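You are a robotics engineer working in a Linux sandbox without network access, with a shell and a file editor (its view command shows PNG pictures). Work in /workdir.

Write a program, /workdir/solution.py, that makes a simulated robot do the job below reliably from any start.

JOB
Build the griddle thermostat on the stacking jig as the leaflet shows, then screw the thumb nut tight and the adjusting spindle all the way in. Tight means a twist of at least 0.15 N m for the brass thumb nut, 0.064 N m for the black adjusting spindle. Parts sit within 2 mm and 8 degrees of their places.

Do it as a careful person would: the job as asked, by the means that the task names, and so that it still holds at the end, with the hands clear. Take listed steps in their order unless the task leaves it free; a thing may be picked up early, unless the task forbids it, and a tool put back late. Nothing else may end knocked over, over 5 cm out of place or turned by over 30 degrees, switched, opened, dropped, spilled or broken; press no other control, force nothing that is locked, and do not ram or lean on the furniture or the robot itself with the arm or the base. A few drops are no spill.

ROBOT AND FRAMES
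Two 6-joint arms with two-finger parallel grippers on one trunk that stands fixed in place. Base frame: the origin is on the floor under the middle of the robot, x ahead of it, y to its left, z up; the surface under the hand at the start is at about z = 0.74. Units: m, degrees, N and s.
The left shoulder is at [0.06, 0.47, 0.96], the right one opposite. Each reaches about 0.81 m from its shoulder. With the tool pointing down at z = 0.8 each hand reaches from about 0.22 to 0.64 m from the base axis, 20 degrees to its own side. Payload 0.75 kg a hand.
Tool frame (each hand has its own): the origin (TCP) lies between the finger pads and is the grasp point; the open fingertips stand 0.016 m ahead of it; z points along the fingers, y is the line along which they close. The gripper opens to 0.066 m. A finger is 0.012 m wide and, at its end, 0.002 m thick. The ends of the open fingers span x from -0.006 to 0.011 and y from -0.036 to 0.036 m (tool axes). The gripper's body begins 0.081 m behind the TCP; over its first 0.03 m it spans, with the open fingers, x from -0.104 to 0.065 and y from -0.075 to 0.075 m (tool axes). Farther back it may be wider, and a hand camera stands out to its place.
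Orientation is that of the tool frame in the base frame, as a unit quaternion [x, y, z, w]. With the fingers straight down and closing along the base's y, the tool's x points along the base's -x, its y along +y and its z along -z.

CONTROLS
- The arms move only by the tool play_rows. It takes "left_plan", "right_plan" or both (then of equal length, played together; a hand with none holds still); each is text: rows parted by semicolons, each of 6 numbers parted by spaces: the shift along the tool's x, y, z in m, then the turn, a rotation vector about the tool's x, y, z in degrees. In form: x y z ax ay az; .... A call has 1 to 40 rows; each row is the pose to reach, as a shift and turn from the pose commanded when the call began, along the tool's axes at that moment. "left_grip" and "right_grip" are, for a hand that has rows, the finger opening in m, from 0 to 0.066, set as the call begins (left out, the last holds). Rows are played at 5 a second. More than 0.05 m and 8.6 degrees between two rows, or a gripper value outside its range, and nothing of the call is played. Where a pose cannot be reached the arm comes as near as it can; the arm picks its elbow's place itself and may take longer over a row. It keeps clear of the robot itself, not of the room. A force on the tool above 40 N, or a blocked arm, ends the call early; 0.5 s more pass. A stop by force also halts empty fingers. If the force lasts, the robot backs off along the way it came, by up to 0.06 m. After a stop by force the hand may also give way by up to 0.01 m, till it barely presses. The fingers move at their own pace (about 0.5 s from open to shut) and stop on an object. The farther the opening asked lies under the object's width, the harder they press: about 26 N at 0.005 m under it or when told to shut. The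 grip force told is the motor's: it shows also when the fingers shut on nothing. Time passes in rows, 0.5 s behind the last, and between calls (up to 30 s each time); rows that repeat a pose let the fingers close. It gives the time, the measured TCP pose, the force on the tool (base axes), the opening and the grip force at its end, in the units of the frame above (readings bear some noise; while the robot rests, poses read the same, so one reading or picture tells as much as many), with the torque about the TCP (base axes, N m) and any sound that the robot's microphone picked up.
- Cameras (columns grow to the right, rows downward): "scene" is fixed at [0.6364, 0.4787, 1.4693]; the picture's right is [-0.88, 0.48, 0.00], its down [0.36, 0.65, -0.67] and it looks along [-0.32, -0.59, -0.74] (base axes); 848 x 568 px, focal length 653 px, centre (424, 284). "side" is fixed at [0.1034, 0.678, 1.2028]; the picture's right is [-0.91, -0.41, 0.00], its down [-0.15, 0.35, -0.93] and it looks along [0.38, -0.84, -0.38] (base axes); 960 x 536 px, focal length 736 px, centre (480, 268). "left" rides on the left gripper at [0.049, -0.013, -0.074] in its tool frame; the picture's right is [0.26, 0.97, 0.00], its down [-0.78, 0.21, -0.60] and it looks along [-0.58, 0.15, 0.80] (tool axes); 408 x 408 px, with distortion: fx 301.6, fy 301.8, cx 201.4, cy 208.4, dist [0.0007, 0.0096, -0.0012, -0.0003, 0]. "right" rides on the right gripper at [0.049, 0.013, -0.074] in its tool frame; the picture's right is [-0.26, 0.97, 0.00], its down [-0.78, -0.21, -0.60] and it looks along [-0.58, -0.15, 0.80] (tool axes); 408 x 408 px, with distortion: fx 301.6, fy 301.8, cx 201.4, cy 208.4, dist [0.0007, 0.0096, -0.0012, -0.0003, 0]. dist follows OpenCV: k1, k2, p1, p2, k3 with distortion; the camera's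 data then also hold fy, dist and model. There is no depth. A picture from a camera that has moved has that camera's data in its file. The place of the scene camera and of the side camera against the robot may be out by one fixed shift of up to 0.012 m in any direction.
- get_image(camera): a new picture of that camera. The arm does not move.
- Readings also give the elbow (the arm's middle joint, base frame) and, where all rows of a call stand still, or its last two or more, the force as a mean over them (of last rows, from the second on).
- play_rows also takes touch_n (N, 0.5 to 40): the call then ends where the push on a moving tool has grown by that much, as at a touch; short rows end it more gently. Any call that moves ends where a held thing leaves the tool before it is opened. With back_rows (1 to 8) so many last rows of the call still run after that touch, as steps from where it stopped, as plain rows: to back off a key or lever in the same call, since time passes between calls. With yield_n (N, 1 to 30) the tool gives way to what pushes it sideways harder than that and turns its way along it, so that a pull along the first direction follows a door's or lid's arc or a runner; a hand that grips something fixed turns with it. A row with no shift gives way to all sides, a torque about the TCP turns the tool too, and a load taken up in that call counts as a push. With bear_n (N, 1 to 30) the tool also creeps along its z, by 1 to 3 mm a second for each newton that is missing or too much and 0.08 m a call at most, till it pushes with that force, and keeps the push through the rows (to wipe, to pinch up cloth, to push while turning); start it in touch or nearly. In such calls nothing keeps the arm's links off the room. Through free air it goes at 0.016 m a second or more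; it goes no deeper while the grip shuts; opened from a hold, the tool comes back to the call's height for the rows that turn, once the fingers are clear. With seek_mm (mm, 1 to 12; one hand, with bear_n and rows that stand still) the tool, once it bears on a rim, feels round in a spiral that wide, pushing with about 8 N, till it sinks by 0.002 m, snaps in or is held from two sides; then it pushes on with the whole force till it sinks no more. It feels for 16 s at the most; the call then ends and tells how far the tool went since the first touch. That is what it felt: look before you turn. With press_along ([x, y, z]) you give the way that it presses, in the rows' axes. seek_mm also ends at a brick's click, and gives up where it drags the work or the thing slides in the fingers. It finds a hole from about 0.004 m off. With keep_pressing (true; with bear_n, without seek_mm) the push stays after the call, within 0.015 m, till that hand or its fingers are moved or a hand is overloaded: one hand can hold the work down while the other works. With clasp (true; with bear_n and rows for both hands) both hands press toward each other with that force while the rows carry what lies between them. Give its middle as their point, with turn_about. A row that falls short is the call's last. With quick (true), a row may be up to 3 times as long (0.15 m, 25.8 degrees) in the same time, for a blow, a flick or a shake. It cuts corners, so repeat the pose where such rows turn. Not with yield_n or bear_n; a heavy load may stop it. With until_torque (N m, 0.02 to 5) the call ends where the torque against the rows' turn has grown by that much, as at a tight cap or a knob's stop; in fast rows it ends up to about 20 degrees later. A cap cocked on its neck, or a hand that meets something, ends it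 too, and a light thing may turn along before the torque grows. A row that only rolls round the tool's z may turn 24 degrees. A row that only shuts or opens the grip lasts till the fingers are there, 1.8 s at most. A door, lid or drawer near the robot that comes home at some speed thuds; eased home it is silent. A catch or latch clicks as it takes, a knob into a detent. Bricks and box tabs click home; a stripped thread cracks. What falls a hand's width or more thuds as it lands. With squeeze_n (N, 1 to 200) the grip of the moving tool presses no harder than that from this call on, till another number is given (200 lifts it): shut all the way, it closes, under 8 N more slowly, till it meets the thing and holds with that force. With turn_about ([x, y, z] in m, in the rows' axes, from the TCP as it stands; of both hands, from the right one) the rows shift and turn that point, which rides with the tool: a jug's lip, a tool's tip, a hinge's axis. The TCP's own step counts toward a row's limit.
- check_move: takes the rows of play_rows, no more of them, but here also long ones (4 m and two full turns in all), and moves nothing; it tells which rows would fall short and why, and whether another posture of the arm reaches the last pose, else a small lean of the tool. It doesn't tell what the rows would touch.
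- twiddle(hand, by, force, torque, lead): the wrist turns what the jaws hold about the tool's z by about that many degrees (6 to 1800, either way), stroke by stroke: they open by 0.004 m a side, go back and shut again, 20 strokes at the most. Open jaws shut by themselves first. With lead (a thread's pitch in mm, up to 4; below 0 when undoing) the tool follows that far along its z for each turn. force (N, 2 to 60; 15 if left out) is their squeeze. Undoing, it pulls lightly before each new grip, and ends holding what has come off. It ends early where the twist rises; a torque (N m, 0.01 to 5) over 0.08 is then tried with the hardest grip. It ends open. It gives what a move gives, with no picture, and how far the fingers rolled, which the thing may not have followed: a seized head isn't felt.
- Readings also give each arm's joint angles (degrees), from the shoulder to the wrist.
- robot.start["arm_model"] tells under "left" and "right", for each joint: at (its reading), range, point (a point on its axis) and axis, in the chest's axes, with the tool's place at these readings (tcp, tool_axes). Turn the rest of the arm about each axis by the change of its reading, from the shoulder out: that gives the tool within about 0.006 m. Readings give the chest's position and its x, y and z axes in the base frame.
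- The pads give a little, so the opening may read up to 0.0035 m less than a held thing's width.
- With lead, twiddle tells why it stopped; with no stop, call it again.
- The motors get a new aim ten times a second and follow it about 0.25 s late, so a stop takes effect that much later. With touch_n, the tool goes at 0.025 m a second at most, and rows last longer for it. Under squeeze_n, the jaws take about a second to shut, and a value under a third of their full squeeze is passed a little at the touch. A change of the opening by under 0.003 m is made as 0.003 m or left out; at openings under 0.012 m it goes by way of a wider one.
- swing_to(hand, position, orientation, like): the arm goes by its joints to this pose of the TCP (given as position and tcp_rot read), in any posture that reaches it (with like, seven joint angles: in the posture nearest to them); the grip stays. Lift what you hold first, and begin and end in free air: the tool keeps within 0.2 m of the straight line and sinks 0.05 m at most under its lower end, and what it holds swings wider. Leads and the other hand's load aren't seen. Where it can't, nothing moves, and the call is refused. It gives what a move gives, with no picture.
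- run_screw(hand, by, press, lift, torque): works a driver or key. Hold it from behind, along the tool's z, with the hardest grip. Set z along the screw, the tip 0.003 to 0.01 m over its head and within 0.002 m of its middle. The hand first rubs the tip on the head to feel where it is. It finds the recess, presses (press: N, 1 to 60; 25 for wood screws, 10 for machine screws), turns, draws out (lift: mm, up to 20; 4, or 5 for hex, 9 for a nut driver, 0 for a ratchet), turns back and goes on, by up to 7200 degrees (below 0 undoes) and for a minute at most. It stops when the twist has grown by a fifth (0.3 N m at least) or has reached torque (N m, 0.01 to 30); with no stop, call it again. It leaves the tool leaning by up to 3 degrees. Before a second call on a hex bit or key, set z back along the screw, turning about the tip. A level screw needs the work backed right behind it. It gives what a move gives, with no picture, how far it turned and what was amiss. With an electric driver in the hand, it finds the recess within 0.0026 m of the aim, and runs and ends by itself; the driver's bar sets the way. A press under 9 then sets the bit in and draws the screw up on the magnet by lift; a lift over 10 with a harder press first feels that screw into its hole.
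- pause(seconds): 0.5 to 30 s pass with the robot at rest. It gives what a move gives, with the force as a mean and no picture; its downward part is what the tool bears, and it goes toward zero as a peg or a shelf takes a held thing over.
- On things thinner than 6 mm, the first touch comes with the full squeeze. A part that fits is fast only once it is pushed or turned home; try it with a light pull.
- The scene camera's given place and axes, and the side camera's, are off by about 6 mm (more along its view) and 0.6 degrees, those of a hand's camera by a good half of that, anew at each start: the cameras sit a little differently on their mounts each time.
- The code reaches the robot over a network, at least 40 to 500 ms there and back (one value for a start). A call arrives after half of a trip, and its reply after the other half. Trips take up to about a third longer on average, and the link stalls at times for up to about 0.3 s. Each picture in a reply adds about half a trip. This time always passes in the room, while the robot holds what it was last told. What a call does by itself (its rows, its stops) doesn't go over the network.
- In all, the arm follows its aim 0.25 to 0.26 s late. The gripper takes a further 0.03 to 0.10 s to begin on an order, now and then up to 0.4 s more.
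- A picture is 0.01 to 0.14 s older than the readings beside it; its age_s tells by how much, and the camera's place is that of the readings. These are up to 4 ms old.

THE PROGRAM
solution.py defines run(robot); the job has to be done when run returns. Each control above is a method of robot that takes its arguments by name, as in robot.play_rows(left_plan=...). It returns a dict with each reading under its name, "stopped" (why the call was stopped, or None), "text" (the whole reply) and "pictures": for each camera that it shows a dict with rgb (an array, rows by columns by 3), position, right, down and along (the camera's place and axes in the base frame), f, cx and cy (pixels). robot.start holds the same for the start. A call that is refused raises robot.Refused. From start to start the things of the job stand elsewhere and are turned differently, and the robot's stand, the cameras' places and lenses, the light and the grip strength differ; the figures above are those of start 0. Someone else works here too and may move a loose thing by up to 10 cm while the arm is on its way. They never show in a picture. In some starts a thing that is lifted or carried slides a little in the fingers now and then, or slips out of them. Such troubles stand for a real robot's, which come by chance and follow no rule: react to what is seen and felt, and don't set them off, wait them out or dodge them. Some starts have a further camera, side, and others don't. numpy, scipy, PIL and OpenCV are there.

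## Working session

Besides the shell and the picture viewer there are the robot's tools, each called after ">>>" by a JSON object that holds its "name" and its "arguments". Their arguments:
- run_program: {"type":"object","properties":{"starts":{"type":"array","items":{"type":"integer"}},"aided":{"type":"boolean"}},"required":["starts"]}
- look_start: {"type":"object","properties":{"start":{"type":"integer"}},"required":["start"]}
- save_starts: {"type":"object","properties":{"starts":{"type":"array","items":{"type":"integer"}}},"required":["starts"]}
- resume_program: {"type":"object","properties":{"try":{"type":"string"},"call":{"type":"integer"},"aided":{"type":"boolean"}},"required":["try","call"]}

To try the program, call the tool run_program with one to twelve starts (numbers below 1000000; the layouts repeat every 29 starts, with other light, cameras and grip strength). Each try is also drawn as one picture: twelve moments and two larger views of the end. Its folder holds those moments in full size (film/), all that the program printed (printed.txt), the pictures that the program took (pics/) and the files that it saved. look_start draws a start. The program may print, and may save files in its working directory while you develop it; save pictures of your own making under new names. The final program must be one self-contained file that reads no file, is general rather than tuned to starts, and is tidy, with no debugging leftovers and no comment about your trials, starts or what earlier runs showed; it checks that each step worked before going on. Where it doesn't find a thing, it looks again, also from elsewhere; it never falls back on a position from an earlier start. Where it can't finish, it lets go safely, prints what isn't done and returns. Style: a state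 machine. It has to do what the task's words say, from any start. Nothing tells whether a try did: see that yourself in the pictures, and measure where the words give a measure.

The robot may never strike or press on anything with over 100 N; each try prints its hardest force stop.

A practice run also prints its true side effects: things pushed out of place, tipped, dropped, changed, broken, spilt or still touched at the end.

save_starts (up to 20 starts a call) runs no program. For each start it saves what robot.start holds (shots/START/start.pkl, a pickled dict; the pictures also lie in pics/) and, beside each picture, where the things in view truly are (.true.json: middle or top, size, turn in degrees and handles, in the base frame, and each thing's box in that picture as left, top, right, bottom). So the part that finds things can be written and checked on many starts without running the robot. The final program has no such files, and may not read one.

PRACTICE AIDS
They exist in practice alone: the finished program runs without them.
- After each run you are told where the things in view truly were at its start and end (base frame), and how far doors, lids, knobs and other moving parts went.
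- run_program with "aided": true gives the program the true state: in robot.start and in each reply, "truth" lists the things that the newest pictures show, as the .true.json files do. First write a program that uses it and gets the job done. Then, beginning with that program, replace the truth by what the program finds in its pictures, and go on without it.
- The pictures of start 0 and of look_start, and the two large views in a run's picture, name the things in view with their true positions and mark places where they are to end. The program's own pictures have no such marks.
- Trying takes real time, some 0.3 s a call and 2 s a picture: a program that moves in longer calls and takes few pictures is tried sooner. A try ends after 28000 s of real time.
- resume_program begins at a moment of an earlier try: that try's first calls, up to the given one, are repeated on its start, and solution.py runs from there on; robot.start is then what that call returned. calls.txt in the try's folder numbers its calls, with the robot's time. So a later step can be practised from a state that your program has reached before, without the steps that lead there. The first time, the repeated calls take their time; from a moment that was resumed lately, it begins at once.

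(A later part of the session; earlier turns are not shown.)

```bash
cd /workdir && cut -c1-230 runs/028_start94/log.txt | grep -v "^    look" | awk 'NR>8' | head -150
```

```text
   find 1 in 25 : bracket [231.0 -335.5 762.0] y-94 t0 1.6s
== choose n94 t221 cpu39 bracket 
== locate n94 t221 cpu39 bracket spindle
     finds [461.3 -85.5 756.7] y13 t102 c0.57 e0.51 w0.80 | [461.2 -85.5 757.0] y-46 t102 c0.59 e0.52 w0.79 | [461.2 -85.5 757.1] y-27 t102 c0.57 e0.52 w0.78
   find 1 in 2 : spindle [461.3 -85.5 756.7] y13 t102 0.6s
== plan n100 t235 cpu40 bracket spindle
   carry table right score -2.8 tip [0.0 0.0 28.0] z [-0.82  0.   -0.57] w25 to [430.0 -136.6 742.1] y-90
== pick n100 t235 cpu40 bracket spindle
    glide n105 r err [-1.0 0.4 0.8 0.1 0.1 0.1] F [-2.0 -3.3 0.8] op 34.0 ease 35
    glide n107 r err [-1.0 1.1 -0.3 0.1 0.2 -0.1] F [0.3 -1.1 -1.3] op 34.0 ease 34
    glide n109 r err [-1.0 -0.8 -0.7 -0.1 0.3 -0.2] F [-1.1 -1.7 -0.1] op 34.0 ease 34
    glide n110 r err [0.3 1.7 -0.9 0.2 0.0 -0.1] F [2.1 5.1 -2.1] op 34.0 ease 34
    glide n111 r err [0.3 1.4 0.9 0.5 -0.1 -0.1] F [0.3 -0.5 -0.3] op 34.0 ease 34
    glide n112 r err [-0.2 -0.1 0.5 -0.2 0.1 0.0] F [0.7 -0.4 -0.1] op 34.0 ease 34
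    glide n114 r err [0.3 0.0 0.5 -0.1 -0.0 -0.1] F [2.1 3.1 -1.5] op 23.9 ease 35
== route n115 t265 cpu40 bracket spindle
   carry table right score -0.5 tip [0.7 -0.2 27.8] z [-0.82  0.   -0.57] w25 to [430.0 -136.6 742.1] y-90
== lay_down n115 t265 cpu40 bracket spindle
    glide n116 r err [0.0 0.6 -0.1 0.2 -0.0 0.0] F [0.8 0.4 -0.7] op 23.9 ease 35
    glide n120 r err [0.5 0.5 -1.0 -0.1 -0.1 -0.2] F [1.5 2.1 -1.2] op 23.9 ease 31
    glide n121 r err [-0.1 0.7 1.0 -0.1 0.2 -0.1] F [-3.6 -3.8 -0.1] op 23.9 ease 31
    glide n122 r err [0.6 0.8 2.7 -0.1 -0.0 -0.1] F [3.4 3.6 3.8] op 23.9 ease 31
    glide n124 r err [0.4 0.7 1.5 0.4 -0.1 0.1] F [1.6 1.9 -0.6] op 30.9 ease 29
== choose n124 t284 cpu41 bracket spindle
== locate n124 t284 cpu41 bracket bracket
     finds [231.2 -335.5 762.1] y-94 t0 c0.77 e0.80 w1.14 | [231.3 -335.5 762.1] y-94 t0 c0.77 e0.79 w1.14 | [231.3 -335.4 762.6] y-94 t0 c0.78 e0.77 w1.08
   find 1 in 2 : bracket [231.2 -335.5 762.1] y-94 t0 0.6s
== plan n130 t297 cpu42 bracket bracket
   carry goal right score -6.0 tip [0.0 0.0 20.0] z [ 0.  0. -1.] w6 to [494.6 -60.9 754.1] y-90
== pick n130 t297 cpu42 bracket bracket
    glide n133 r err [0.5 2.0 -0.3 0.1 -0.0 0.5] F [2.5 2.4 -1.9] op 15.0 ease 20
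    glide n135 r err [-0.5 -0.4 0.0 -0.2 0.1 0.0] F [-1.0 -0.8 -0.1] op 15.0 ease 18
    glide n137 r err [-0.5 -0.2 -0.4 -0.2 -0.0 0.2] F [-1.4 0.9 -1.3] op 15.0 ease 16
    glide n138 r err [-0.4 -0.4 0.4 -0.2 -0.0 0.2] F [-0.3 0.7 -1.1] op 15.0 ease 15
    glide n140 r err [-0.8 -1.4 -0.2 -0.1 -0.0 0.2] F [0.4 -0.1 -2.9] op 4.5 ease 20
== route n141 t316 cpu42 bracket bracket
   carry goal right score -4.5 tip [0.0 -0.4 19.8] z [ 0.  0. -1.] w6 to [494.6 -60.9 754.1] y-90
== thread n141 t316 cpu42 bracket bracket
    glide n142 r err [0.8 -0.1 -0.1 -0.1 -0.1 -0.0] F [0.9 0.2 -0.7] op 4.5 ease 21
    glide n145 r err [-1.6 -1.1 -6.3 -0.3 0.2 -0.2] F [-2.4 -3.1 -0.4] op 4.5 ease 9
    glide n147 r err [-1.0 -0.6 -1.3 -0.1 -0.0 -0.1] F [-1.4 0.2 2.0] op 4.5 ease 11
    glide n149 r err [-2.9 -1.2 -2.5 -0.5 0.6 0.2] F [-9.9 -9.2 4.0] op 4.3 ease 12
thread: the bracket is not in the hand as it should be
== recover n150 t332 cpu42 bracket bracket
== back_off n151 t332 cpu43 bracket bracket
    glide n152 r err [-0.2 -0.1 0.2 -0.2 0.2 -0.1] F [1.2 0.8 -4.2] op 4.3 ease 8
== route n152 t335 cpu43 bracket bracket
   carry goal right score -4.1 tip [0.0 -0.2 20.1] z [ 0.  0. -1.] w6 to [495.0 -60.7 754.1] y-90
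== thread n152 t335 cpu43 bracket bracket
    glide n155 r err [-1.1 -0.3 -2.3 -0.3 0.3 0.1] F [-3.2 -1.4 1.1] op 4.3 ease 9
    glide n157 r err [-0.6 -0.1 -0.7 -0.1 0.0 0.1] F [1.8 1.2 2.1] op 4.3 ease 11
    glide n159 r err [-3.0 3.8 5.3 0.2 -0.4 0.2] F [4.5 6.3 4.3] op 5.3 ease 14
thread: the bracket is not in the hand as it should be
== recover n160 t344 cpu43 bracket bracket
    glide n163 r err [0.2 -0.1 0.8 0.1 -0.1 -0.2] F [-1.1 1.4 -3.6] op 12.3 ease 11
== choose n163 t348 cpu43 bracket bracket
== locate n163 t348 cpu43 bracket bracket
     finds [484.4 -75.4 780.2] y84 t4 c-0.01 e0.18 w0.14 | [487.6 -68.3 776.4] y-95 t1 c0.00 e0.12 w0.12 | [490.9 -67.9 786.2] y-84 t15 c0.00 e0.14 w0.11
   find 1 in 2 :  0.3s
     finds [484.7 -71.0 780.0] y-117 t10 c0.06 e0.36 w0.37 | [488.4 -74.9 764.9] y-120 t87 c0.04 e0.34 w0.31 | [490.8 -76.8 764.8] y-122 t90 c0.04 e0.31 w0.31
   find 1 in 3 :  0.5s
== survey_parts n179 t388 cpu45 bracket 
   find 11 in 16 : copper [310.4 -67.1 746.2] y5 t4; ring [551.9 -146.5 744.1] y4 t0; brass [476.5 132.1 762.9] y-91 t0; ring [549.2 -19.3 744.1] y18 t0; ring [448.4 -446.4 744.1] y-13 t0; bimetal [434.5 125.7 761.9] y-91 t0; nut 
   find 2 in 19 :  3.0s
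   find 2 in 22 : bridge [493.2 -287.3 758.7] y-78 t42 6.0s
   find 1 in 25 : bracket [654.5 -260.8 768.8] y174 t95 2.1s
== choose n266 t586 cpu73 bracket 
== locate n266 t586 cpu73 bracket bracket
     finds [653.6 -258.9 766.2] y-2 t95 c0.64 e0.52 w0.80 | [652.3 -258.5 772.7] y178 t95 c0.58 e0.45 w0.71 | [711.0 -262.7 750.6] y-3 t90 c0.57 e0.37 w0.63
   find 1 in 2 : bracket [653.6 -258.9 766.2] y-2 t95 0.5s
== plan n272 t598 cpu74 bracket bracket
== push n272 t598 cpu75 bracket bracket
== pass_over n272 t598 cpu75 bracket bracket
== choose n272 t598 cpu75 bracket bracket
== survey_parts n272 t598 cpu75 bracket bracket
   find 11 in 16 : copper [310.5 -66.9 746.0] y5 t3; ring [549.5 -19.2 744.0] y-1 t0; ring [552.2 -146.6 744.0] y-0 t0; brass [476.6 132.2 762.8] y-91 t0; nut [353.5 -317.1 746.5] y8 t0; bimetal [434.6 125.9 761.8] y-91 t0; ring [
   find 1 in 19 :  1.6s
   find 1 in 22 :  2.0s
   find 1 in 25 :  2.0s
   find 1 in 28 :  2.0s
   find 1 in 29 : bracket [653.3 -260.2 784.1] y132 t96 2.3s
== choose n376 t838 cpu105 bracket bracket
== locate n376 t838 cpu105 bracket bracket
     finds [691.9 -269.8 750.6] y175 t90 c0.59 e0.38 w0.65 | [753.0 -274.9 750.6] y175 t90 c0.44 e0.36 w0.59 | [734.8 -289.4 762.2] y175 t0 c0.37 e0.34 w0.58
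   find 1 in 2 :  0.5s
     finds [654.4 -260.9 787.8] y-84 t100 c0.50 e0.48 w0.69 | [654.8 -261.1 788.0] y-84 t99 c0.51 e0.38 w0.63 | [652.7 -261.2 782.2] y98 t99 c0.49 e0.36 w0.57
   find 1 in 3 :  0.7s
== survey_parts n393 t882 cpu107 bracket 
   find 11 in 16 : copper [310.8 -66.7 746.0] y5 t3; ring [552.2 -146.4 744.1] y3 t0; ring [549.3 -19.0 744.0] y6 t0; brass [476.9 132.1 762.8] y-91 t0; bimetal [434.8 125.9 761.8] y-91 t0; tube [286.1 -411.5 753.0] y3 t0; spindle
   find 2 in 19 : bridge [493.4 -287.1 758.5] y-79 t43 4.4s
   find 1 in 22 :  1.6s
   find 1 in 25 :  1.7s
   find 1 in 27 :  1.7s
   find 1 in 30 :  1.7s
== choose n496 t1118 cpu142 bracket 
== give_up n496 t1118 cpu142 bracket 
Not done: bracket, bimetal, tube, ring, brass, ring, copper, ring, bridge, nut, spindle
== finish n496 t1118 cpu142 bracket 
```

```bash
cd /workdir && awk '/== pick n130/,/== locate n163/' runs/028_start94/log.txt | cut -c1-200; cat dev/lk.py
```

```text
== pick n130 t297 cpu42 bracket bracket
    glide n133 r err [0.5 2.0 -0.3 0.1 -0.0 0.5] F [2.5 2.4 -1.9] op 15.0 ease 20
    look 89 r cam [-0.0 0.0 -0.2 -0.0 -0.0 0.0] part [-0.2 -0.1 0.0 0.0 0.0 0.1] *brack 0.80
    glide n135 r err [-0.5 -0.4 0.0 -0.2 0.1 0.0] F [-1.0 -0.8 -0.1] op 15.0 ease 18
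    look 90 r cam [-0.0 0.2 -0.0 -0.0 -0.0 0.0] part [0.1 -0.2 0.0 0.0 0.0 -0.0] *brack 0.77
    glide n137 r err [-0.5 -0.2 -0.4 -0.2 -0.0 0.2] F [-1.4 0.9 -1.3] op 15.0 ease 16
    glide n138 r err [-0.4 -0.4 0.4 -0.2 -0.0 0.2] F [-0.3 0.7 -1.1] op 15.0 ease 15
    glide n140 r err [-0.8 -1.4 -0.2 -0.1 -0.0 0.2] F [0.4 -0.1 -2.9] op 4.5 ease 20
    look 91 r cam [0.0 0.0 0.0 -0.0 -0.0 0.0] part [-0.5 -0.1 -0.2 0.2 -0.1 -0.1] *brack 0.74
== route n141 t316 cpu42 bracket bracket
   carry goal right score -4.5 tip [0.0 -0.4 19.8] z [ 0.  0. -1.] w6 to [494.6 -60.9 754.1] y-90
== thread n141 t316 cpu42 bracket bracket
    glide n142 r err [0.8 -0.1 -0.1 -0.1 -0.1 -0.0] F [0.9 0.2 -0.7] op 4.5 ease 21
    glide n145 r err [-1.6 -1.1 -6.3 -0.3 0.2 -0.2] F [-2.4 -3.1 -0.4] op 4.5 ease 9
    look 92 r cam [0.2 0.5 -0.0 -0.1 -0.1 0.1] part [-0.1 -0.0 0.1 0.0 -0.2 -0.0] *brack 0.67
    glide n147 r err [-1.0 -0.6 -1.3 -0.1 -0.0 -0.1] F [-1.4 0.2 2.0] op 4.5 ease 11
    look 93 r cam [-0.1 0.3 0.2 -0.1 0.0 0.0] part [-0.1 0.0 0.2 -0.1 0.1 -0.1] *brack 0.57
    glide n149 r err [-2.9 -1.2 -2.5 -0.5 0.6 0.2] F [-9.9 -9.2 4.0] op 4.3 ease 12
    look 94 r cam [0.1 0.2 -0.1 -0.0 0.0 -0.0] part [0.0 -0.0 -0.0 -0.0 -0.0 -0.0] *brack 0.24
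thread: the bracket is not in the hand as it should be
== recover n150 t332 cpu42 bracket bracket
    look 95 r cam [0.0 0.0 -0.0 -0.0 0.0 -0.0] part [0.0 -0.0 -0.0 -0.0 -0.0 -0.0] *brack 0.26
== back_off n151 t332 cpu43 bracket bracket
    glide n152 r err [-0.2 -0.1 0.2 -0.2 0.2 -0.1] F [1.2 0.8 -4.2] op 4.3 ease 8
== route n152 t335 cpu43 bracket bracket
   carry goal right score -4.1 tip [0.0 -0.2 20.1] z [ 0.  0. -1.] w6 to [495.0 -60.7 754.1] y-90
== thread n152 t335 cpu43 bracket bracket
    glide n155 r err [-1.1 -0.3 -2.3 -0.3 0.3 0.1] F [-3.2 -1.4 1.1] op 4.3 ease 9
    look 96 r cam [0.1 0.2 -0.0 -0.0 -0.0 0.1] part [0.0 -0.0 -0.0 -0.0 0.0 -0.0] *brack 0.27
    glide n157 r err [-0.6 -0.1 -0.7 -0.1 0.0 0.1] F [1.8 1.2 2.1] op 4.3 ease 11
    look 97 r cam [0.1 0.2 0.2 -0.0 0.0 -0.0] part [-1.2 -0.0 -0.8 0.1 -1.5 0.5] *brack 0.33
    glide n159 r err [-3.0 3.8 5.3 0.2 -0.4 0.2] F [4.5 6.3 4.3] op 5.3 ease 14
    look 98 r cam [-0.1 0.3 -0.1 -0.0 0.0 -0.0] part [0.0 -0.0 0.0 -0.0 -0.0 -0.0] *brack 0.18
thread: the bracket is not in the hand as it should be
== recover n160 t344 cpu43 bracket bracket
    look 99 r cam [0.0 0.1 0.0 -0.0 -0.0 0.0] part [0.0 -0.0 -0.0 -0.0 -0.0 -0.0] *brack 0.20
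    glide n163 r err [0.2 -0.1 0.8 0.1 -0.1 -0.2] F [-1.1 1.4 -3.6] op 12.3 ease 11
== choose n163 t348 cpu43 bracket bracket
== locate n163 t348 cpu43 bracket bracket
"""lk.py RUNDIR i j k ... -> v/a.png with overlays"""
from lib import *
d=glob.glob('/workdir/runs/'+sys.argv[1]+'*')[-1] if '/' not in sys.argv[1] else sys.argv[1];want=[a for a in sys.argv[2:] if a[0]!='-'];f=open(d+'/looks.pkl','rb');ims={};raw='-r' in sys.argv;big='-b' in sys.argv
while 1:
    try:n,cur,jpg,T,ff,c,th,arm,tool,op=pickle.load(f)
    except Exception:break
    if str(n) in want:
        v=View(dict(rgb=cv2.imdecode(jpg,1),f=ff,cx=c[0],cy=c[1],right=T[:3,0],down=T[:3,1],along=T[:3,2],position=T[:3,3]))
        B=[(SHAPES[k],P) for k,P in th if k!='leaflet']+[(FINGERS[s][0],tool@pose([0,s*op/2,0])) for s in(-1,1)]
        im=draw(v,[] if raw else B,2);im=im[100:660,128:688] if not big else cv2.resize(im,(560,560),interpolation=cv2.INTER_AREA)
        im=np.ascontiguousarray(im);cv2.putText(im,'%d %s'%(n,cur),(5,18),0,.6,(255,255,0),2);ims[str(n)]=im
grid([ims[w] for w in want if w in ims],min(3,len(ims)),'/workdir/v/a.png')
```

```bash
cd /workdir && cat src/g_plan.py
```

```text
# ---------------------------------------------------------------- choosing grips

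TIP = np.array([3.4, 0.4, 16]) * MM
DOWN = np.diag([-1.0, 1.0, -1.0])
JAW = Block((-22.6, 19.5), (6, 26.5), (-40, 16), BLACK, top=((-1.5, 8.3), (0, 1.5)))
JAW_ROOT = Block((-24, 27), (6, 42), (-81, -40), BLACK)
# The rail, the camera blocks on its two sides, and the wrist.
BODY = (Block((-38, 38), (-77, 77), (-108, -74), BLACK), Block((-104, -30), (-28, 28), (-150, -92), BLACK),
        Block((30, 68), (-30, 30), (-100, -70), BLACK, top=((38, 58), (-30, 30))),
        Block((-45, 45), (-45, 45), (-230, -108), BLACK))
HOUSING = np.concatenate([P for block in BODY for P, _, _ in block.edges(0.06)] + [block.rim for block in BODY])
JAW_END = np.concatenate([P[P[:, 2] > 0.008] for P, _, _ in JAW.edges(0.002)] + [JAW.rim[1::2]]) + [0, TIP[1], 0]
PICK_PLAY, RELEASE_PLAY = 9 * MM, 6 * MM
# The heights over its seat at which a part that is well on its way may be let go, in mm.
LET_GO = {'bimetal': (0, 4, 8, 12), 'brass': (0, 4, 7), 'copper': (0, 2), 'ring': (0, 3), 'tube': (0, 6)}


class Grip:
    """A way to hold a part: the tool's pose in the part's frame, and the width between the jaws."""

    def __init__(self, T, width, worth=0.0):
        self.T, self.width, self.worth = T, width, worth


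def grip_at(point, turn, lean, width, worth=0.0, beyond=0.0):
    """The grip whose fingertips lie at a point of the part, or beyond it. The hand leans about the jaws' line."""
    R = rot_z(turn * DEG) @ rot_y(lean * DEG) @ DOWN
    return Grip(pose((np.array(point) + R[:, 2] * beyond) * MM - R @ TIP, R), width * MM, worth)


LEANS = [s * a for a in (0, 8, 14, 20, 25, 30, 35, 40, 45, 50, 55) for s in (1, -1)][1:]
SIDEWAYS = [s * a for a in range(65, 126, 10) for s in (1, -1)]
OVERHEAD = range(135, 226, 15)


def corner_drop(lean):
    """How far the lowest corner of a leaning fingertip lies under its middle, in mm."""
    return 4.9 * abs(np.sin(lean * DEG))


def edge_grips(places, thick, under):
    """Grips on a strip's edges, with the fingers reaching more or less far past it, from above and from below."""
    depths = ((3, 0), (2.1, 1), (1.4, 3))
    return ([grip_at((x, 0, corner_drop(lean) - depth), turn, lean, 16, worth - loss)
             for x, worth in places for depth, loss in depths for turn in (0, 180) for lean in LEANS]
            + [grip_at((x, 0, thick + depth - corner_drop(lean)), turn, lean, 16, -loss)
               for x in under for depth, loss in depths for turn in (0, 180) for lean in OVERHEAD])


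def eye_grips():
    """Grips across the round end of a strip, which let the hand come from aslant."""
    return [grip_at(rot_z(turn * DEG) @ (-4.9 * np.sin(lean * DEG), 0, corner_drop(lean) - depth), turn, lean, 20, worth)
            for depth, worth in ((3, -2), (1.6, -4)) for turn in np.add.outer((0, 180), (-25, -13, 13, 25)).ravel()
            for lean in LEANS]


def knob_grips(x, foot, top, width, worth, turns=range(0, 360, 15)):
    """Grips on something that stands up from a strip."""
    return [grip_at((x, 0, foot + 0.9 + corner_drop(lean)), turn, lean, width, worth - max(corner_drop(lean) - 2, 0))
            for turn in turns for lean in LEANS if foot + corner_drop(lean) < top - 3.7]


def tab_grips(x):
    return knob_grips(x, 1.1, 11, 1.1, -3, (90, 270)) + knob_grips(x, 1.1, 11, 10, -6, (0, 180))


def round_grips(height, centre, width, leans=()):
    """Grips on a round part: from above with the fingertips at this height, and from other sides past its centre."""
    return ([grip_at((0, 0, max(height, corner_drop(lean) + 0.5)), 0, lean, width) for lean in LEANS]
            + [grip_at((0, 0, centre), 0, lean, width, -1, min(3.5, width * 0.2)) for lean in leans])


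NEAR_HOLE = ((11, -0.5), (14, 0), (17, -0.5))
GRIPS = {
    'bracket': [grip_at((0, 0, 20), turn, lean, 6) for turn in range(0, 360, 15) for lean in LEANS]
    + [grip_at((0, 0, 20), turn, lean, 6, -2, 2.5) for turn in (90, 270) for lean in SIDEWAYS],
    'bimetal': edge_grips(NEAR_HOLE + ((27, -0.5),), 1.2, (30, 35)) + eye_grips() + knob_grips(44, 1.2, 9, 7, -5),
    'brass': edge_grips(NEAR_HOLE + ((27, -0.5),), 1.1, (30, 36)) + eye_grips() + tab_grips(-34.45),
    'copper': edge_grips(NEAR_HOLE + ((21, -1.5),), 1.1, (30, 36)) + eye_grips() + tab_grips(-25.45),
    'bridge': edge_grips(((13, 0), (17, 0), (22, -0.5), (27, -1.5)), 2.4, (30, 37, 44, 51, 58))
    + eye_grips() + knob_grips(44, 2.4, 11.6, 14.6, -3)
    + [grip_at((44, 0, 8.2), turn, lean, 14.6, -5, 2.5) for turn in (90, 270) for lean in (65, 75, -65, -75)],
    'tube': round_grips(14, 15, 11.8, SIDEWAYS) + [grip_at((0, 0, 15), 0, lean, 11.8, -2.5, 0.6) for lean in SIDEWAYS],
    'ring': round_grips(3.2, 4, 22),
    'nut': round_grips(6, 8, 23.6, OVERHEAD),
    'spindle': round_grips(28, 30, 25, SIDEWAYS + list(OVERHEAD)),
}
PUSHES = [grip_at((0, 0, corner_drop(lean)), turn, lean, 0) for turn in range(0, 360, 15) for lean in LEANS]


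def hand_room(tool, opening, cloud):
    """The least gaps of the fingers and of the rest of the hand to a cloud, and of the fingers to the table."""
    Q = apply(inv(tool), cloud)
    half = np.c_[Q[:, 0], np.abs(Q[:, 1] - TIP[1]) - opening / 2, Q[:, 2]]
    fingers = JAW.depth(half[norm(half) < 0.07]).min(initial=1)
    rest = min([JAW_ROOT.depth(half).min(initial=1)] + [block.depth(Q[Q[:, 2] < -0.04]).min(initial=1) for block in BODY])
    tips = JAW.rim + [0, opening / 2, 0]
    return fingers, rest, apply(tool, np.r_[tips, tips * [1, -1, 1]])[:, 2].min() - TABLE_Z


def housing_room(tools):
    """How far the hand's housing keeps from the table and from the robot's platform."""
    P = spread_over(tools, HOUSING)
    return np.minimum(P[..., 2] - TABLE_Z, np.maximum(P[..., 0] - PLATFORM_X, P[..., 2] - PLATFORM_Z)).min(-1)


def cloud_of(things, near, radius=0.25):
    P = np.concatenate([apply(t.T, np.r_[t.shape.skin, t.shape.P[::2]]) for t in things])
    rim = np.linspace([PLATFORM_X, -0.6, PLATFORM_Z], [PLATFORM_X, 0.6, PLATFORM_Z], 150)
    P = np.r_[P, rim, rim - 0.03 * UP, rim - 0.06 * UP]
    return P[norm(P[:, :2] - near[:2]) < radius]


def like_poses(kind, T):
    """The poses in which a part looks the same as at T. Those of a lying one have its y axis nearly level."""
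    if kind not in ROUND:
        return np.array([T])
    if abs(T[2, 2]) > 0.95:
        spins = np.arange(0, 360, 10) * DEG
    else:
        spins = np.arctan2(T[2, 1], T[2, 0]) + np.add.outer((0, 180), (0, 12, -12, 24, -24, 36, -36)).ravel() * DEG
    found = [T @ pose(R=rot_z(a)) for a in spins]
    if kind in TWO_ENDED:
        found += [S @ pose(2 * SHAPES[kind].centre, DOWN) for S in found]
    return np.array(found)


def reach_score(arm, tools):
    """How well the arm gets to these poses from above, and how well its camera sees then: about 0 at best."""
    above = tools.copy()
    above[..., 2, 3] += 0.07
    ease = np.minimum(arm.ease(tools), arm.ease(above))
    lean = np.arccos(np.clip(-tools[..., 2, 2], -1, 1)) / DEG
    score = (np.minimum(ease - 14, 0) * 0.6 - lean / 24 - np.maximum(lean - 55, 0) / 2
             + 0.5 * (tools[..., 2, 0] > 0.05) - 8 * tools[..., 2, 1] ** 2)
    score[(ease < 4) | (lean > 68)] = -np.inf
    room = housing_room(tools[score > -np.inf]) / MM
    score[score > -np.inf] += np.where(room > 6, np.minimum(room - 20, 0) * 0.4, -np.inf)
    return score


def room_score(tool, opening, cloud):
    """About 0 where the hand has ample room, and very low where it would brush against something."""
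    fingers, rest, table = np.min([hand_room(shifted(tool, h * MM * UP), opening, cloud) for h in (2, 14)], 0) / MM
    if fingers < -1.5 or rest < 2 or table < 1.2:
        return -np.inf
    return min(fingers - 4, 0) * 1.5 + min(rest - 20, 0) * 0.4 - 15 * (fingers < 0.8 or rest < 6 or table < 1.8)


def pinch_score(tool, width, things):
    """0 where the fingertips can shut to this width without meeting other things."""
    P = JAW_END + [0, width / 2, 0]
    P = apply(tool, np.r_[P, P * [1, -1, 1] + [0, 2 * TIP[1], 0]])
    return 10 * min([0] + [t.shape.depth(apply(inv(t.T), P)).min() / MM + 0.5 for t in things
                           if norm(apply(t.T, t.shape.centre) - P[0]) < t.shape.reach + 0.03])


class Stance:
    """How well each arm can use each grip on a part at one place, or lifted over it, with this play of the jaws."""

    def __init__(self, arms, kind, T, others, grips=None, play=PICK_PLAY, lifts=(0,)):
        self.arms, self.grips, self.play, poses = arms, grips or GRIPS[kind], play, like_poses(kind, T)
        self.poses = np.array([shifted(S, lift * MM * UP) for lift in lifts for S in poses])
        self.tools = self.poses @ np.array([g.T for g in self.grips])[:, None]
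        self.scores = np.array([reach_score(arm, self.tools) for arm in arms]) - 0.4 * np.repeat(lifts, len(poses))
        self.others, self.cloud, self.checked = others, None, set()

    def check(self, arm, grip):
        """Takes the hand's room into the best score of this arm and grip. False if it was in already."""
        at = grip, self.scores[arm, grip].argmax()
        if at in self.checked:
            return False
        if self.cloud is None:
            self.cloud = cloud_of(self.others, self.poses[0, :3, 3])
        self.checked.add(at)
        tool, width = self.tools[at], self.grips[grip].width
        room = room_score(tool, width + self.play, self.cloud)
        self.scores[(slice(None),) + at] += room if room == -np.inf else room + pinch_score(tool, width, self.others)
        return True


def at_seat(arms, kind, goal, others, grips=None):
    return Stance(arms, kind, goal, others, grips, RELEASE_PLAY, LET_GO.get(kind, (0,)))


class Carry:
    """The best arm and grip for taking a part through some stances, with its pose at the first and the last."""

    def __init__(self, *stances, floor=-np.inf):
        worth = np.array([g.worth for g in stances[0].grips])
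        while True:
            total = sum(s.scores.max(2) for s in stances) + worth
            at = np.unravel_index(total.argmax(), total.shape)
            self.score = total[at]
            if self.score <= floor or not any(s.check(*at) for s in stances[::-1]):
                break
        self.arm, self.grip = stances[0].arms[at[0]], stances[0].grips[at[1]]
        self.start, self.to = (s.poses[s.scores[at].argmax()] for s in (stances[0], stances[-1]))
        self.route = 'goal'


def resting_places(part, rests, others, goal):
    """Poses where the part could be laid down, each with its detour: on the rack's rails, then on free table."""
    for rack in (t for t in others if t.kind == 'rack' and part.kind in ('bimetal', 'brass')):
        for T in (rack.T @ pose(np.array([-35, y, 17]) * MM) for y in (-42, 0, 42)):
            if all(t.shape.depth(apply(inv(t.T) @ T, part.shape.P)).min() > 0.012 for t in others if not t.fixed):
                yield 1, T
    cloud = cloud_of(others, goal, 1)[::3, :2]
    spots = np.array(list(itertools.product(np.arange(0.27, 0.6, 0.04), np.arange(-0.4, 0.41, 0.04))))
    detours = 10 * norm(spots - goal[:2]) + 5 * norm(spots - part.T[:2, 3])
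    for detour, (x, y) in zip(np.sort(detours), spots[detours.argsort()]):
        near = cloud[norm(cloud - (x, y)) < 0.09]
        for rest in rests:
            for yaw in range(0, 1 if part.kind in ROUND and abs(rest[2, 2]) > 0.95 else 360, 30):
                T = pose(R=rot_z(yaw * DEG)) @ rest
                T[:2, 3] += (x, y) - apply(T, part.shape.centre)[:2]
                if not len(near) or norm(apply(T, part.shape.P[::12])[:, None, :2] - near).min() > 0.024:
                    yield detour, T


def by_the_table(arms, part, begin, end, best, good=-12.0):
    """A better way than the best so far, on which the part is laid down and taken anew, if there is one."""
    rests = RESTS[part.kind][:1] + [rest_like(part.kind, part.T)]
    places = resting_places(part, rests[:1 if rests[0] is rests[1] else 2], end.others, end.poses[0, :3, 3])
    floor = best.score
    ceiling = Carry(begin).score + Carry(end).score - 8 if floor < good else floor
    for count, (detour, T) in enumerate(places):
        if floor >= min(good - count / 25, ceiling) or count > 500:
            break
        cost = 4 + detour
        there = Stance(begin.arms, part.kind, T, end.others, begin.grips, RELEASE_PLAY, (0, 2))
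        first = Carry(begin, there, floor=floor + cost)
        if first.score > floor + cost:
            rest = floor + cost - first.score
            second = Carry(Stance(arms, part.kind, T, end.others), end, floor=rest)
            if second.score > rest:
                floor, best, first.route = first.score + second.score - cost, first, 'table'
    return best


def plan_carry(arms, part, goal, things, direct=True, shunned=()):
    """How to take the part toward its goal: straight there, by the table, or by the other hand. None if no way."""
    others = [t for t in things if t is not part]
    begin, end = Stance(arms, part.kind, part.T, others), at_seat(arms, part.kind, goal, others)
    begin.scores -= 4 * np.array([shunned.count(g) for g in begin.grips])[:, None]
    if part.kind not in TWO_ENDED and part.T[2, 2] < -0.6:
        best = Carry(begin)
        best.route = 'hand'
    else:
        best = Carry(begin, end)
        if not direct:
            best.score = -np.inf
        best = by_the_table(arms, part, begin, end, best)
    return best if best.score > -np.inf else None


class Holding(Stance):
    """A part as it lies in a hand."""

    def __init__(self, part, width):
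        self.arms, self.grips, self.poses = [part.holder], [Grip(inv(part.own), width)], np.array([part.T])
        self.scores = np.zeros((1, 1, 1))

    def check(self, arm, grip):
        return False


def plan_placing(arms, part, width, goal, things, direct=True):
    """Where to take a part that is in a hand: to its goal or, failing that, to the table. None if nowhere."""
    others, begin = [t for t in things if t is not part], Holding(part, width)
    best = Carry(begin, at_seat(begin.arms, part.kind, goal, others, begin.grips))
    if not direct:
        best.score = -np.inf
    best = by_the_table(arms, part, begin, at_seat(arms, part.kind, goal, others), best, -16.0)
    return best if best.score > -np.inf else None


def plan_handover(taker, part, width, goal, things):
    """The other hand's grip on a held part, and the part's pose in the air for the change of hands."""
    giver, held = part.holder, inv(part.own)
    fingers = [apply(held @ pose([0, side * width / 2, 0]), np.r_[s.skin, s.P]) for side in FINGERS for s in FINGERS[side]]
    cloud = np.concatenate(fingers + [apply(held, HOUSING)])
    end = at_seat([taker], part.kind, goal, [t for t in things if t is not part])
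    worth = np.array([g.worth - 20 * (g.T[2, 2] > -0.5) for g in end.grips]) + np.maximum(end.scores[0].max(1), -10)
    spins = [pose(R=rot_z(a * DEG)) for a in range(0, 360 if part.kind in ROUND else 1, 45)]
    airs = np.tile(np.eye(4), (3000, 1, 1))
    airs[:, :3, :3] = Rotation.random(len(airs), random_state=0).as_matrix()
    airs[:, :3, 3] = np.random.default_rng(0).uniform((0.32, -0.08, 0.93), (0.44, 0.08, 1.02), (len(airs), 3))

    def comfort(arm, T):
        tools = airs @ np.array([T, T @ pose([0, 0, -0.07])])[:, None]
        toward = -arm.side * tools[0, :, 1, 2]
        return np.minimum(np.minimum(arm.ease(tools), (housing_room(tools) - 0.015) / MM).min(0), 25) + 10 * toward

    giving, found = comfort(giver, held), []
    for k in np.argsort(-worth):
        for T in (S @ end.grips[k].T for S in spins):
            gaps = [hand_room(T @ pose([0, 0, -h]), end.grips[k].width + PICK_PLAY, cloud)[:2] for h in (0, 0.02)]
            if np.min(gaps) > 5 * MM:
                both_arms = np.minimum(giving, comfort(taker, T))
                found.append((worth[k] + 0.5 * both_arms.max(), Grip(T, end.grips[k].width), airs[both_arms.argmax()]))
        if len(found) > 15:
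            break
    return max(found, key=lambda f: f[0])[1:] if found else (None, None)


def plan_push(arms, part, things, distance=0.045):
    """How shut fingers best push a part into the open, as a carry of the point that they touch. None if no way."""
    others, P = [t for t in things if t is not part], apply(part.T, part.shape.P)
    level = max(P[:, 2].min() + 2.5 * MM, P[:, 2].mean() - 2 * MM)
    high, found = P[P[:, 2] > level], []
    aim = np.r_[high[:, :2].mean(0), level]
    for way, across, _ in (rot_z(a).T for a in np.arange(0, 360, 20) * DEG):
        swept = P + way * np.linspace(0, distance, 10)[1:, None, None]
        gaps = np.min([t.shape.depth(apply(inv(t.T), swept)).min(1) for t in others if t.fixed], 0)
        rear = ((high - aim) @ way)[np.abs((high - aim) @ across) < 4 * MM].min(initial=1)
        for back in (0.006, 0.016) if gaps.min() > -1.5 * MM and rear < 1 else ():
            places = [pose(aim + way * d) for d in rear + np.array([-back, distance / 2, distance])]
            push = Carry(*(Stance(arms, None, T, others if k else things, PUSHES, play=0) for k, T in enumerate(places)))
            push.score += 200 * min(gaps[-1], 0.05) - 5 * way[0]
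            found.append(push)
    return max((push for push in found if push.score > -np.inf), key=lambda push: push.score, default=None)


class Strokes:
    """The arm, grip and arc with which an upright round part is best turned about its axis."""

    def __init__(self, arms, kind, axis, height, things):
        self.axis, self.score = axis, -np.inf
        width, cloud = GRIPS[kind][0].width / MM, cloud_of(things, axis[:3, 3])
        angles = np.arange(0, 720, 3) * DEG
        spins = np.array([axis @ pose(R=rot_z(a)) for a in angles])
        found = []
        for arm, lean in itertools.product(arms, LEANS):
            grip = grip_at((-6 * np.sin(lean * DEG), 0, height), 0, lean, width)
            ease = np.where(housing_room(spins @ grip.T) > 0.012, arm.ease(spins @ grip.T), -90)
            smooth = np.r_[np.abs(np.diff(arm.joints_for(spins @ grip.T), axis=0)).max(1) < 14 * DEG, False]
            for margin in (12, 9, 7, 5):
                good = np.r_[False, (ease > margin) & smooth, False]
                for a, b in zip(*(np.flatnonzero(np.diff(good.astype(int)) == d) for d in (1, -1))):
                    spare = max(b - a - 48, 0) // 2
                    arc = angles[a + spare:b - spare]
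                    if len(arc) > 5 and arc[0] < 2 * np.pi:
                        worth = 10 * np.log(len(arc) - 2) + 0.9 * margin - abs(lean) / 20 + (lean < 0)
                        found.append((worth, arm, grip, arc))
        for worth, arm, grip, arc in sorted(found, key=lambda f: -f[0])[:40]:
            room = min(room_score(axis @ pose(R=rot_z(a)) @ grip.T, grip.width + PICK_PLAY, cloud)
                       for a in np.linspace(arc[0], arc[-1], 5)) if worth > self.score else 0
            if worth + room > self.score:
                self.score, self.arm, self.grip, self.opening = worth + room, arm, grip, grip.width + PICK_PLAY
                self.arc = np.linspace(arc[-1], arc[0], len(arc) // 2 + 1)
        if self.score == -np.inf:
            raise Stuck('no room to turn the %s' % kind)

    def tools(self, origin):
        """The tool's poses along the arc, for the part's origin at this point."""
        return np.array([pose(origin, self.axis[:3, :3] @ rot_z(a)) @ self.grip.T for a in self.arc])


def camera_aimed(arm, target, distance, slant, around, roll):
    """The tool's pose from which its camera shows the target in the clear part of the picture."""
    R = rot_z(around) @ rot_y(slant) @ DOWN @ rot_z(roll) @ rot_x(-12 * DEG)
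    eye = target + rot_z(around) @ rot_y(slant) @ UP * distance
    return pose(eye, R) @ inv(arm.mount)
```

```bash
cd /workdir/dev && OPENBLAS_NUM_THREADS=1 python3 lk.py 028_start94 91 93 94 96 97 98; cat ../src/d_things.py
```

```text
# ---------------------------------------------------------------- the parts and fixtures (mm)

STEEL, BRASS, COPPER, WHITE, BROWN, BLACK, CREAM, BLUED, TABLE = range(9)


def screws(x0, x1, y, z):
    return [Rod(7.4, (z - 1, z + 0.1), at=(x, side * (y - 7))) for x in (x0 + 7, x1 - 7) for side in (-1, 1)]


def pin(d, height, cone, at):
    return [Rod(d, (0, height), STEEL, at), Rod((d, 2), (height, height + cone), STEEL, at)]


def strip(x0, x1, thick, stuff):
    return [Block((x0, x1), (-8, 8), (0, thick), stuff), Rod(20, (0, thick), stuff)]


def spring(tail, contact, stuff):
    return Shape(strip(0, 50, 1.1, stuff) + [Block((tail, 0), (-5, 5), (0, 1.1), stuff),
                                             Block((tail, tail + 1.1), (-5, 5), (1.1, 11), stuff),
                                             Rod(7, contact, STEEL, (44, 0))], [Rod(12.4, (0, 1.1))])


def finger(side):
    def y(*span):
        return sorted(0.4 + side * v for v in span)
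    return Shape([Block((-22.6, 19.5), y(6, 26.5), (-40, 16), BLACK, top=((-1.5, 8.3), y(0, 1.5)))], step=1.5)


def finger_root(side):
    return Shape([Block((-24, 27), sorted((side * 9, side * 70)), (-70, -42), BLACK,
                        top=((-24, 25), sorted((side * 6, side * 70))))], step=12)


SHAPES = {
    'jig': Shape([Block((-46, 78), (-29, 29), (-14, 0), STEEL)] + pin(5, 5.6, 2, (-22, 0))
                 + pin(6, 22.5, 3, (26, -11.6)) + pin(6, 22.5, 3, (26, 11.6)), marks=screws(-46, 78, 29, 0), step=2),
    'rack': Shape([Block((-62, 62), (-68, 68), (0, 8), CREAM), Block((-27, -21), (-54, 54), (8, 17), CREAM),
                   Block((11, 17), (-54, 54), (8, 17), CREAM)], marks=screws(-62, 62, 68, 8), step=2.5),
    'tray': Shape([Block((-70, 70), (-50, 50), (0, 8), CREAM), Block((-21, -15), (-40, -12), (8, 17), CREAM),
                   Block((25, 31), (-40, -12), (8, 17), CREAM), Rod(5.2, (8, 16), CREAM, (-38, 22)),
                   Rod(14, (8, 30), CREAM, (32, 22))], [Rod(7, (8, 30), at=(32, 22))],
                  marks=screws(-70, 70, 50, 8), step=2.5),
    'leaflet': Shape([Block((-210, 210), (-96, 96), (0, 265), WHITE, top=((-210, 210), (50, 54)))], step=12),
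    'platform': Shape([Block((-200, 180), (-640, 640), (770, 833), BLACK)], step=40),
    'bracket': Shape(strip(-30, 62, 2.5, STEEL) + [Rod(6, (2.5, 43), STEEL), Rod((6, 4.4), (43, 44), STEEL),
                                                   Block((59.5, 62), (-12, 12), (0, 30.1), STEEL),
                                                   Block((59.5, 62), (-12, -8.6), (30.1, 35), STEEL),
                                                   Block((59.5, 62), (8.6, 12), (30.1, 35), STEEL)],
                     [Rod(5.6, (0, 2.5), at=(-22, 0))]),
    'bimetal': Shape(strip(0, 50, 1.2, BLUED) + [Rod(7, (1.2, 9), WHITE, (44, 0))], [Rod(6.4, (0, 1.2))]),
    'brass': spring(-35, (1.1, 4.8), BRASS),
    'copper': spring(-26, (-3.8, 0), COPPER),
    'bridge': Shape(strip(0, 66, 2.4, STEEL) + [Rod(14.6, (2.4, 11.6), BRASS, (44, 0))],
                    [Rod(6.7, (0, 2.4)), Rod(6, (0, 11.6), at=(44, 0))]),
    'tube': Shape([Rod(11.8, (0, 26), BROWN)], [Rod(6.4, (0, 26))]),
    'ring': Shape([Rod(22, (0, 8), WHITE)], [Rod(12.3, (0, 8))]),
    'nut': Shape([Rod(13, (0, 3), BRASS), Rod(23.6, (3, 13), BRASS)], [Rod(6.9, (0, 13))]),
    'spindle': Shape([Rod(4.8, (0, 5), WHITE), Rod(5.2, (5, 18), STEEL), Rod(11, (18, 24), STEEL),
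                      Rod(25, (24, 36), BLACK)]),
}
FIXTURES, STRIPS = ('jig', 'rack', 'tray'), ('bimetal', 'brass', 'copper', 'bridge')
ROUND, TWO_ENDED = ('tube', 'ring', 'nut', 'spindle'), ('tube', 'ring')
FINGERS = {side: (finger(side), finger_root(side)) for side in (-1, 1)}


def resting(kind, pitch, roll=0):
    R = rot_y(pitch * DEG) @ rot_x(roll * DEG)
    return pose([0, 0, TABLE_Z - (SHAPES[kind].P @ R[2]).min()], R)


RESTS = {kind: [resting(kind, *np.atleast_1d(turn)) for turn in turns] for kind, turns in {
    'jig': (0,), 'rack': (0,), 'tray': (0,), 'leaflet': (0,), 'bracket': (0, (-2, 90), (-2, -90)),
    'bimetal': (0, 188.8), 'brass': (0, 175.6), 'copper': (-3.3, 172.5), 'bridge': (0, 191.1, (2, 98), (2, -98)),
    'tube': (0, 90), 'ring': (0, 90), 'nut': (0, 180, 90), 'spindle': (67, 180)}.items()}


def rest_like(kind, T):
    """The pose of rest on the table that is most nearly the same way up as T."""
    if kind in ROUND:
        up = abs(T[2, 2]) if kind in TWO_ENDED else T[2, 2]
        return min(RESTS[kind], key=lambda R: abs(np.arccos(np.clip(up, -1, 1)) - tilt_of(R)))
    return max(RESTS[kind], key=lambda R: R[2, :3] @ T[2, :3])
```

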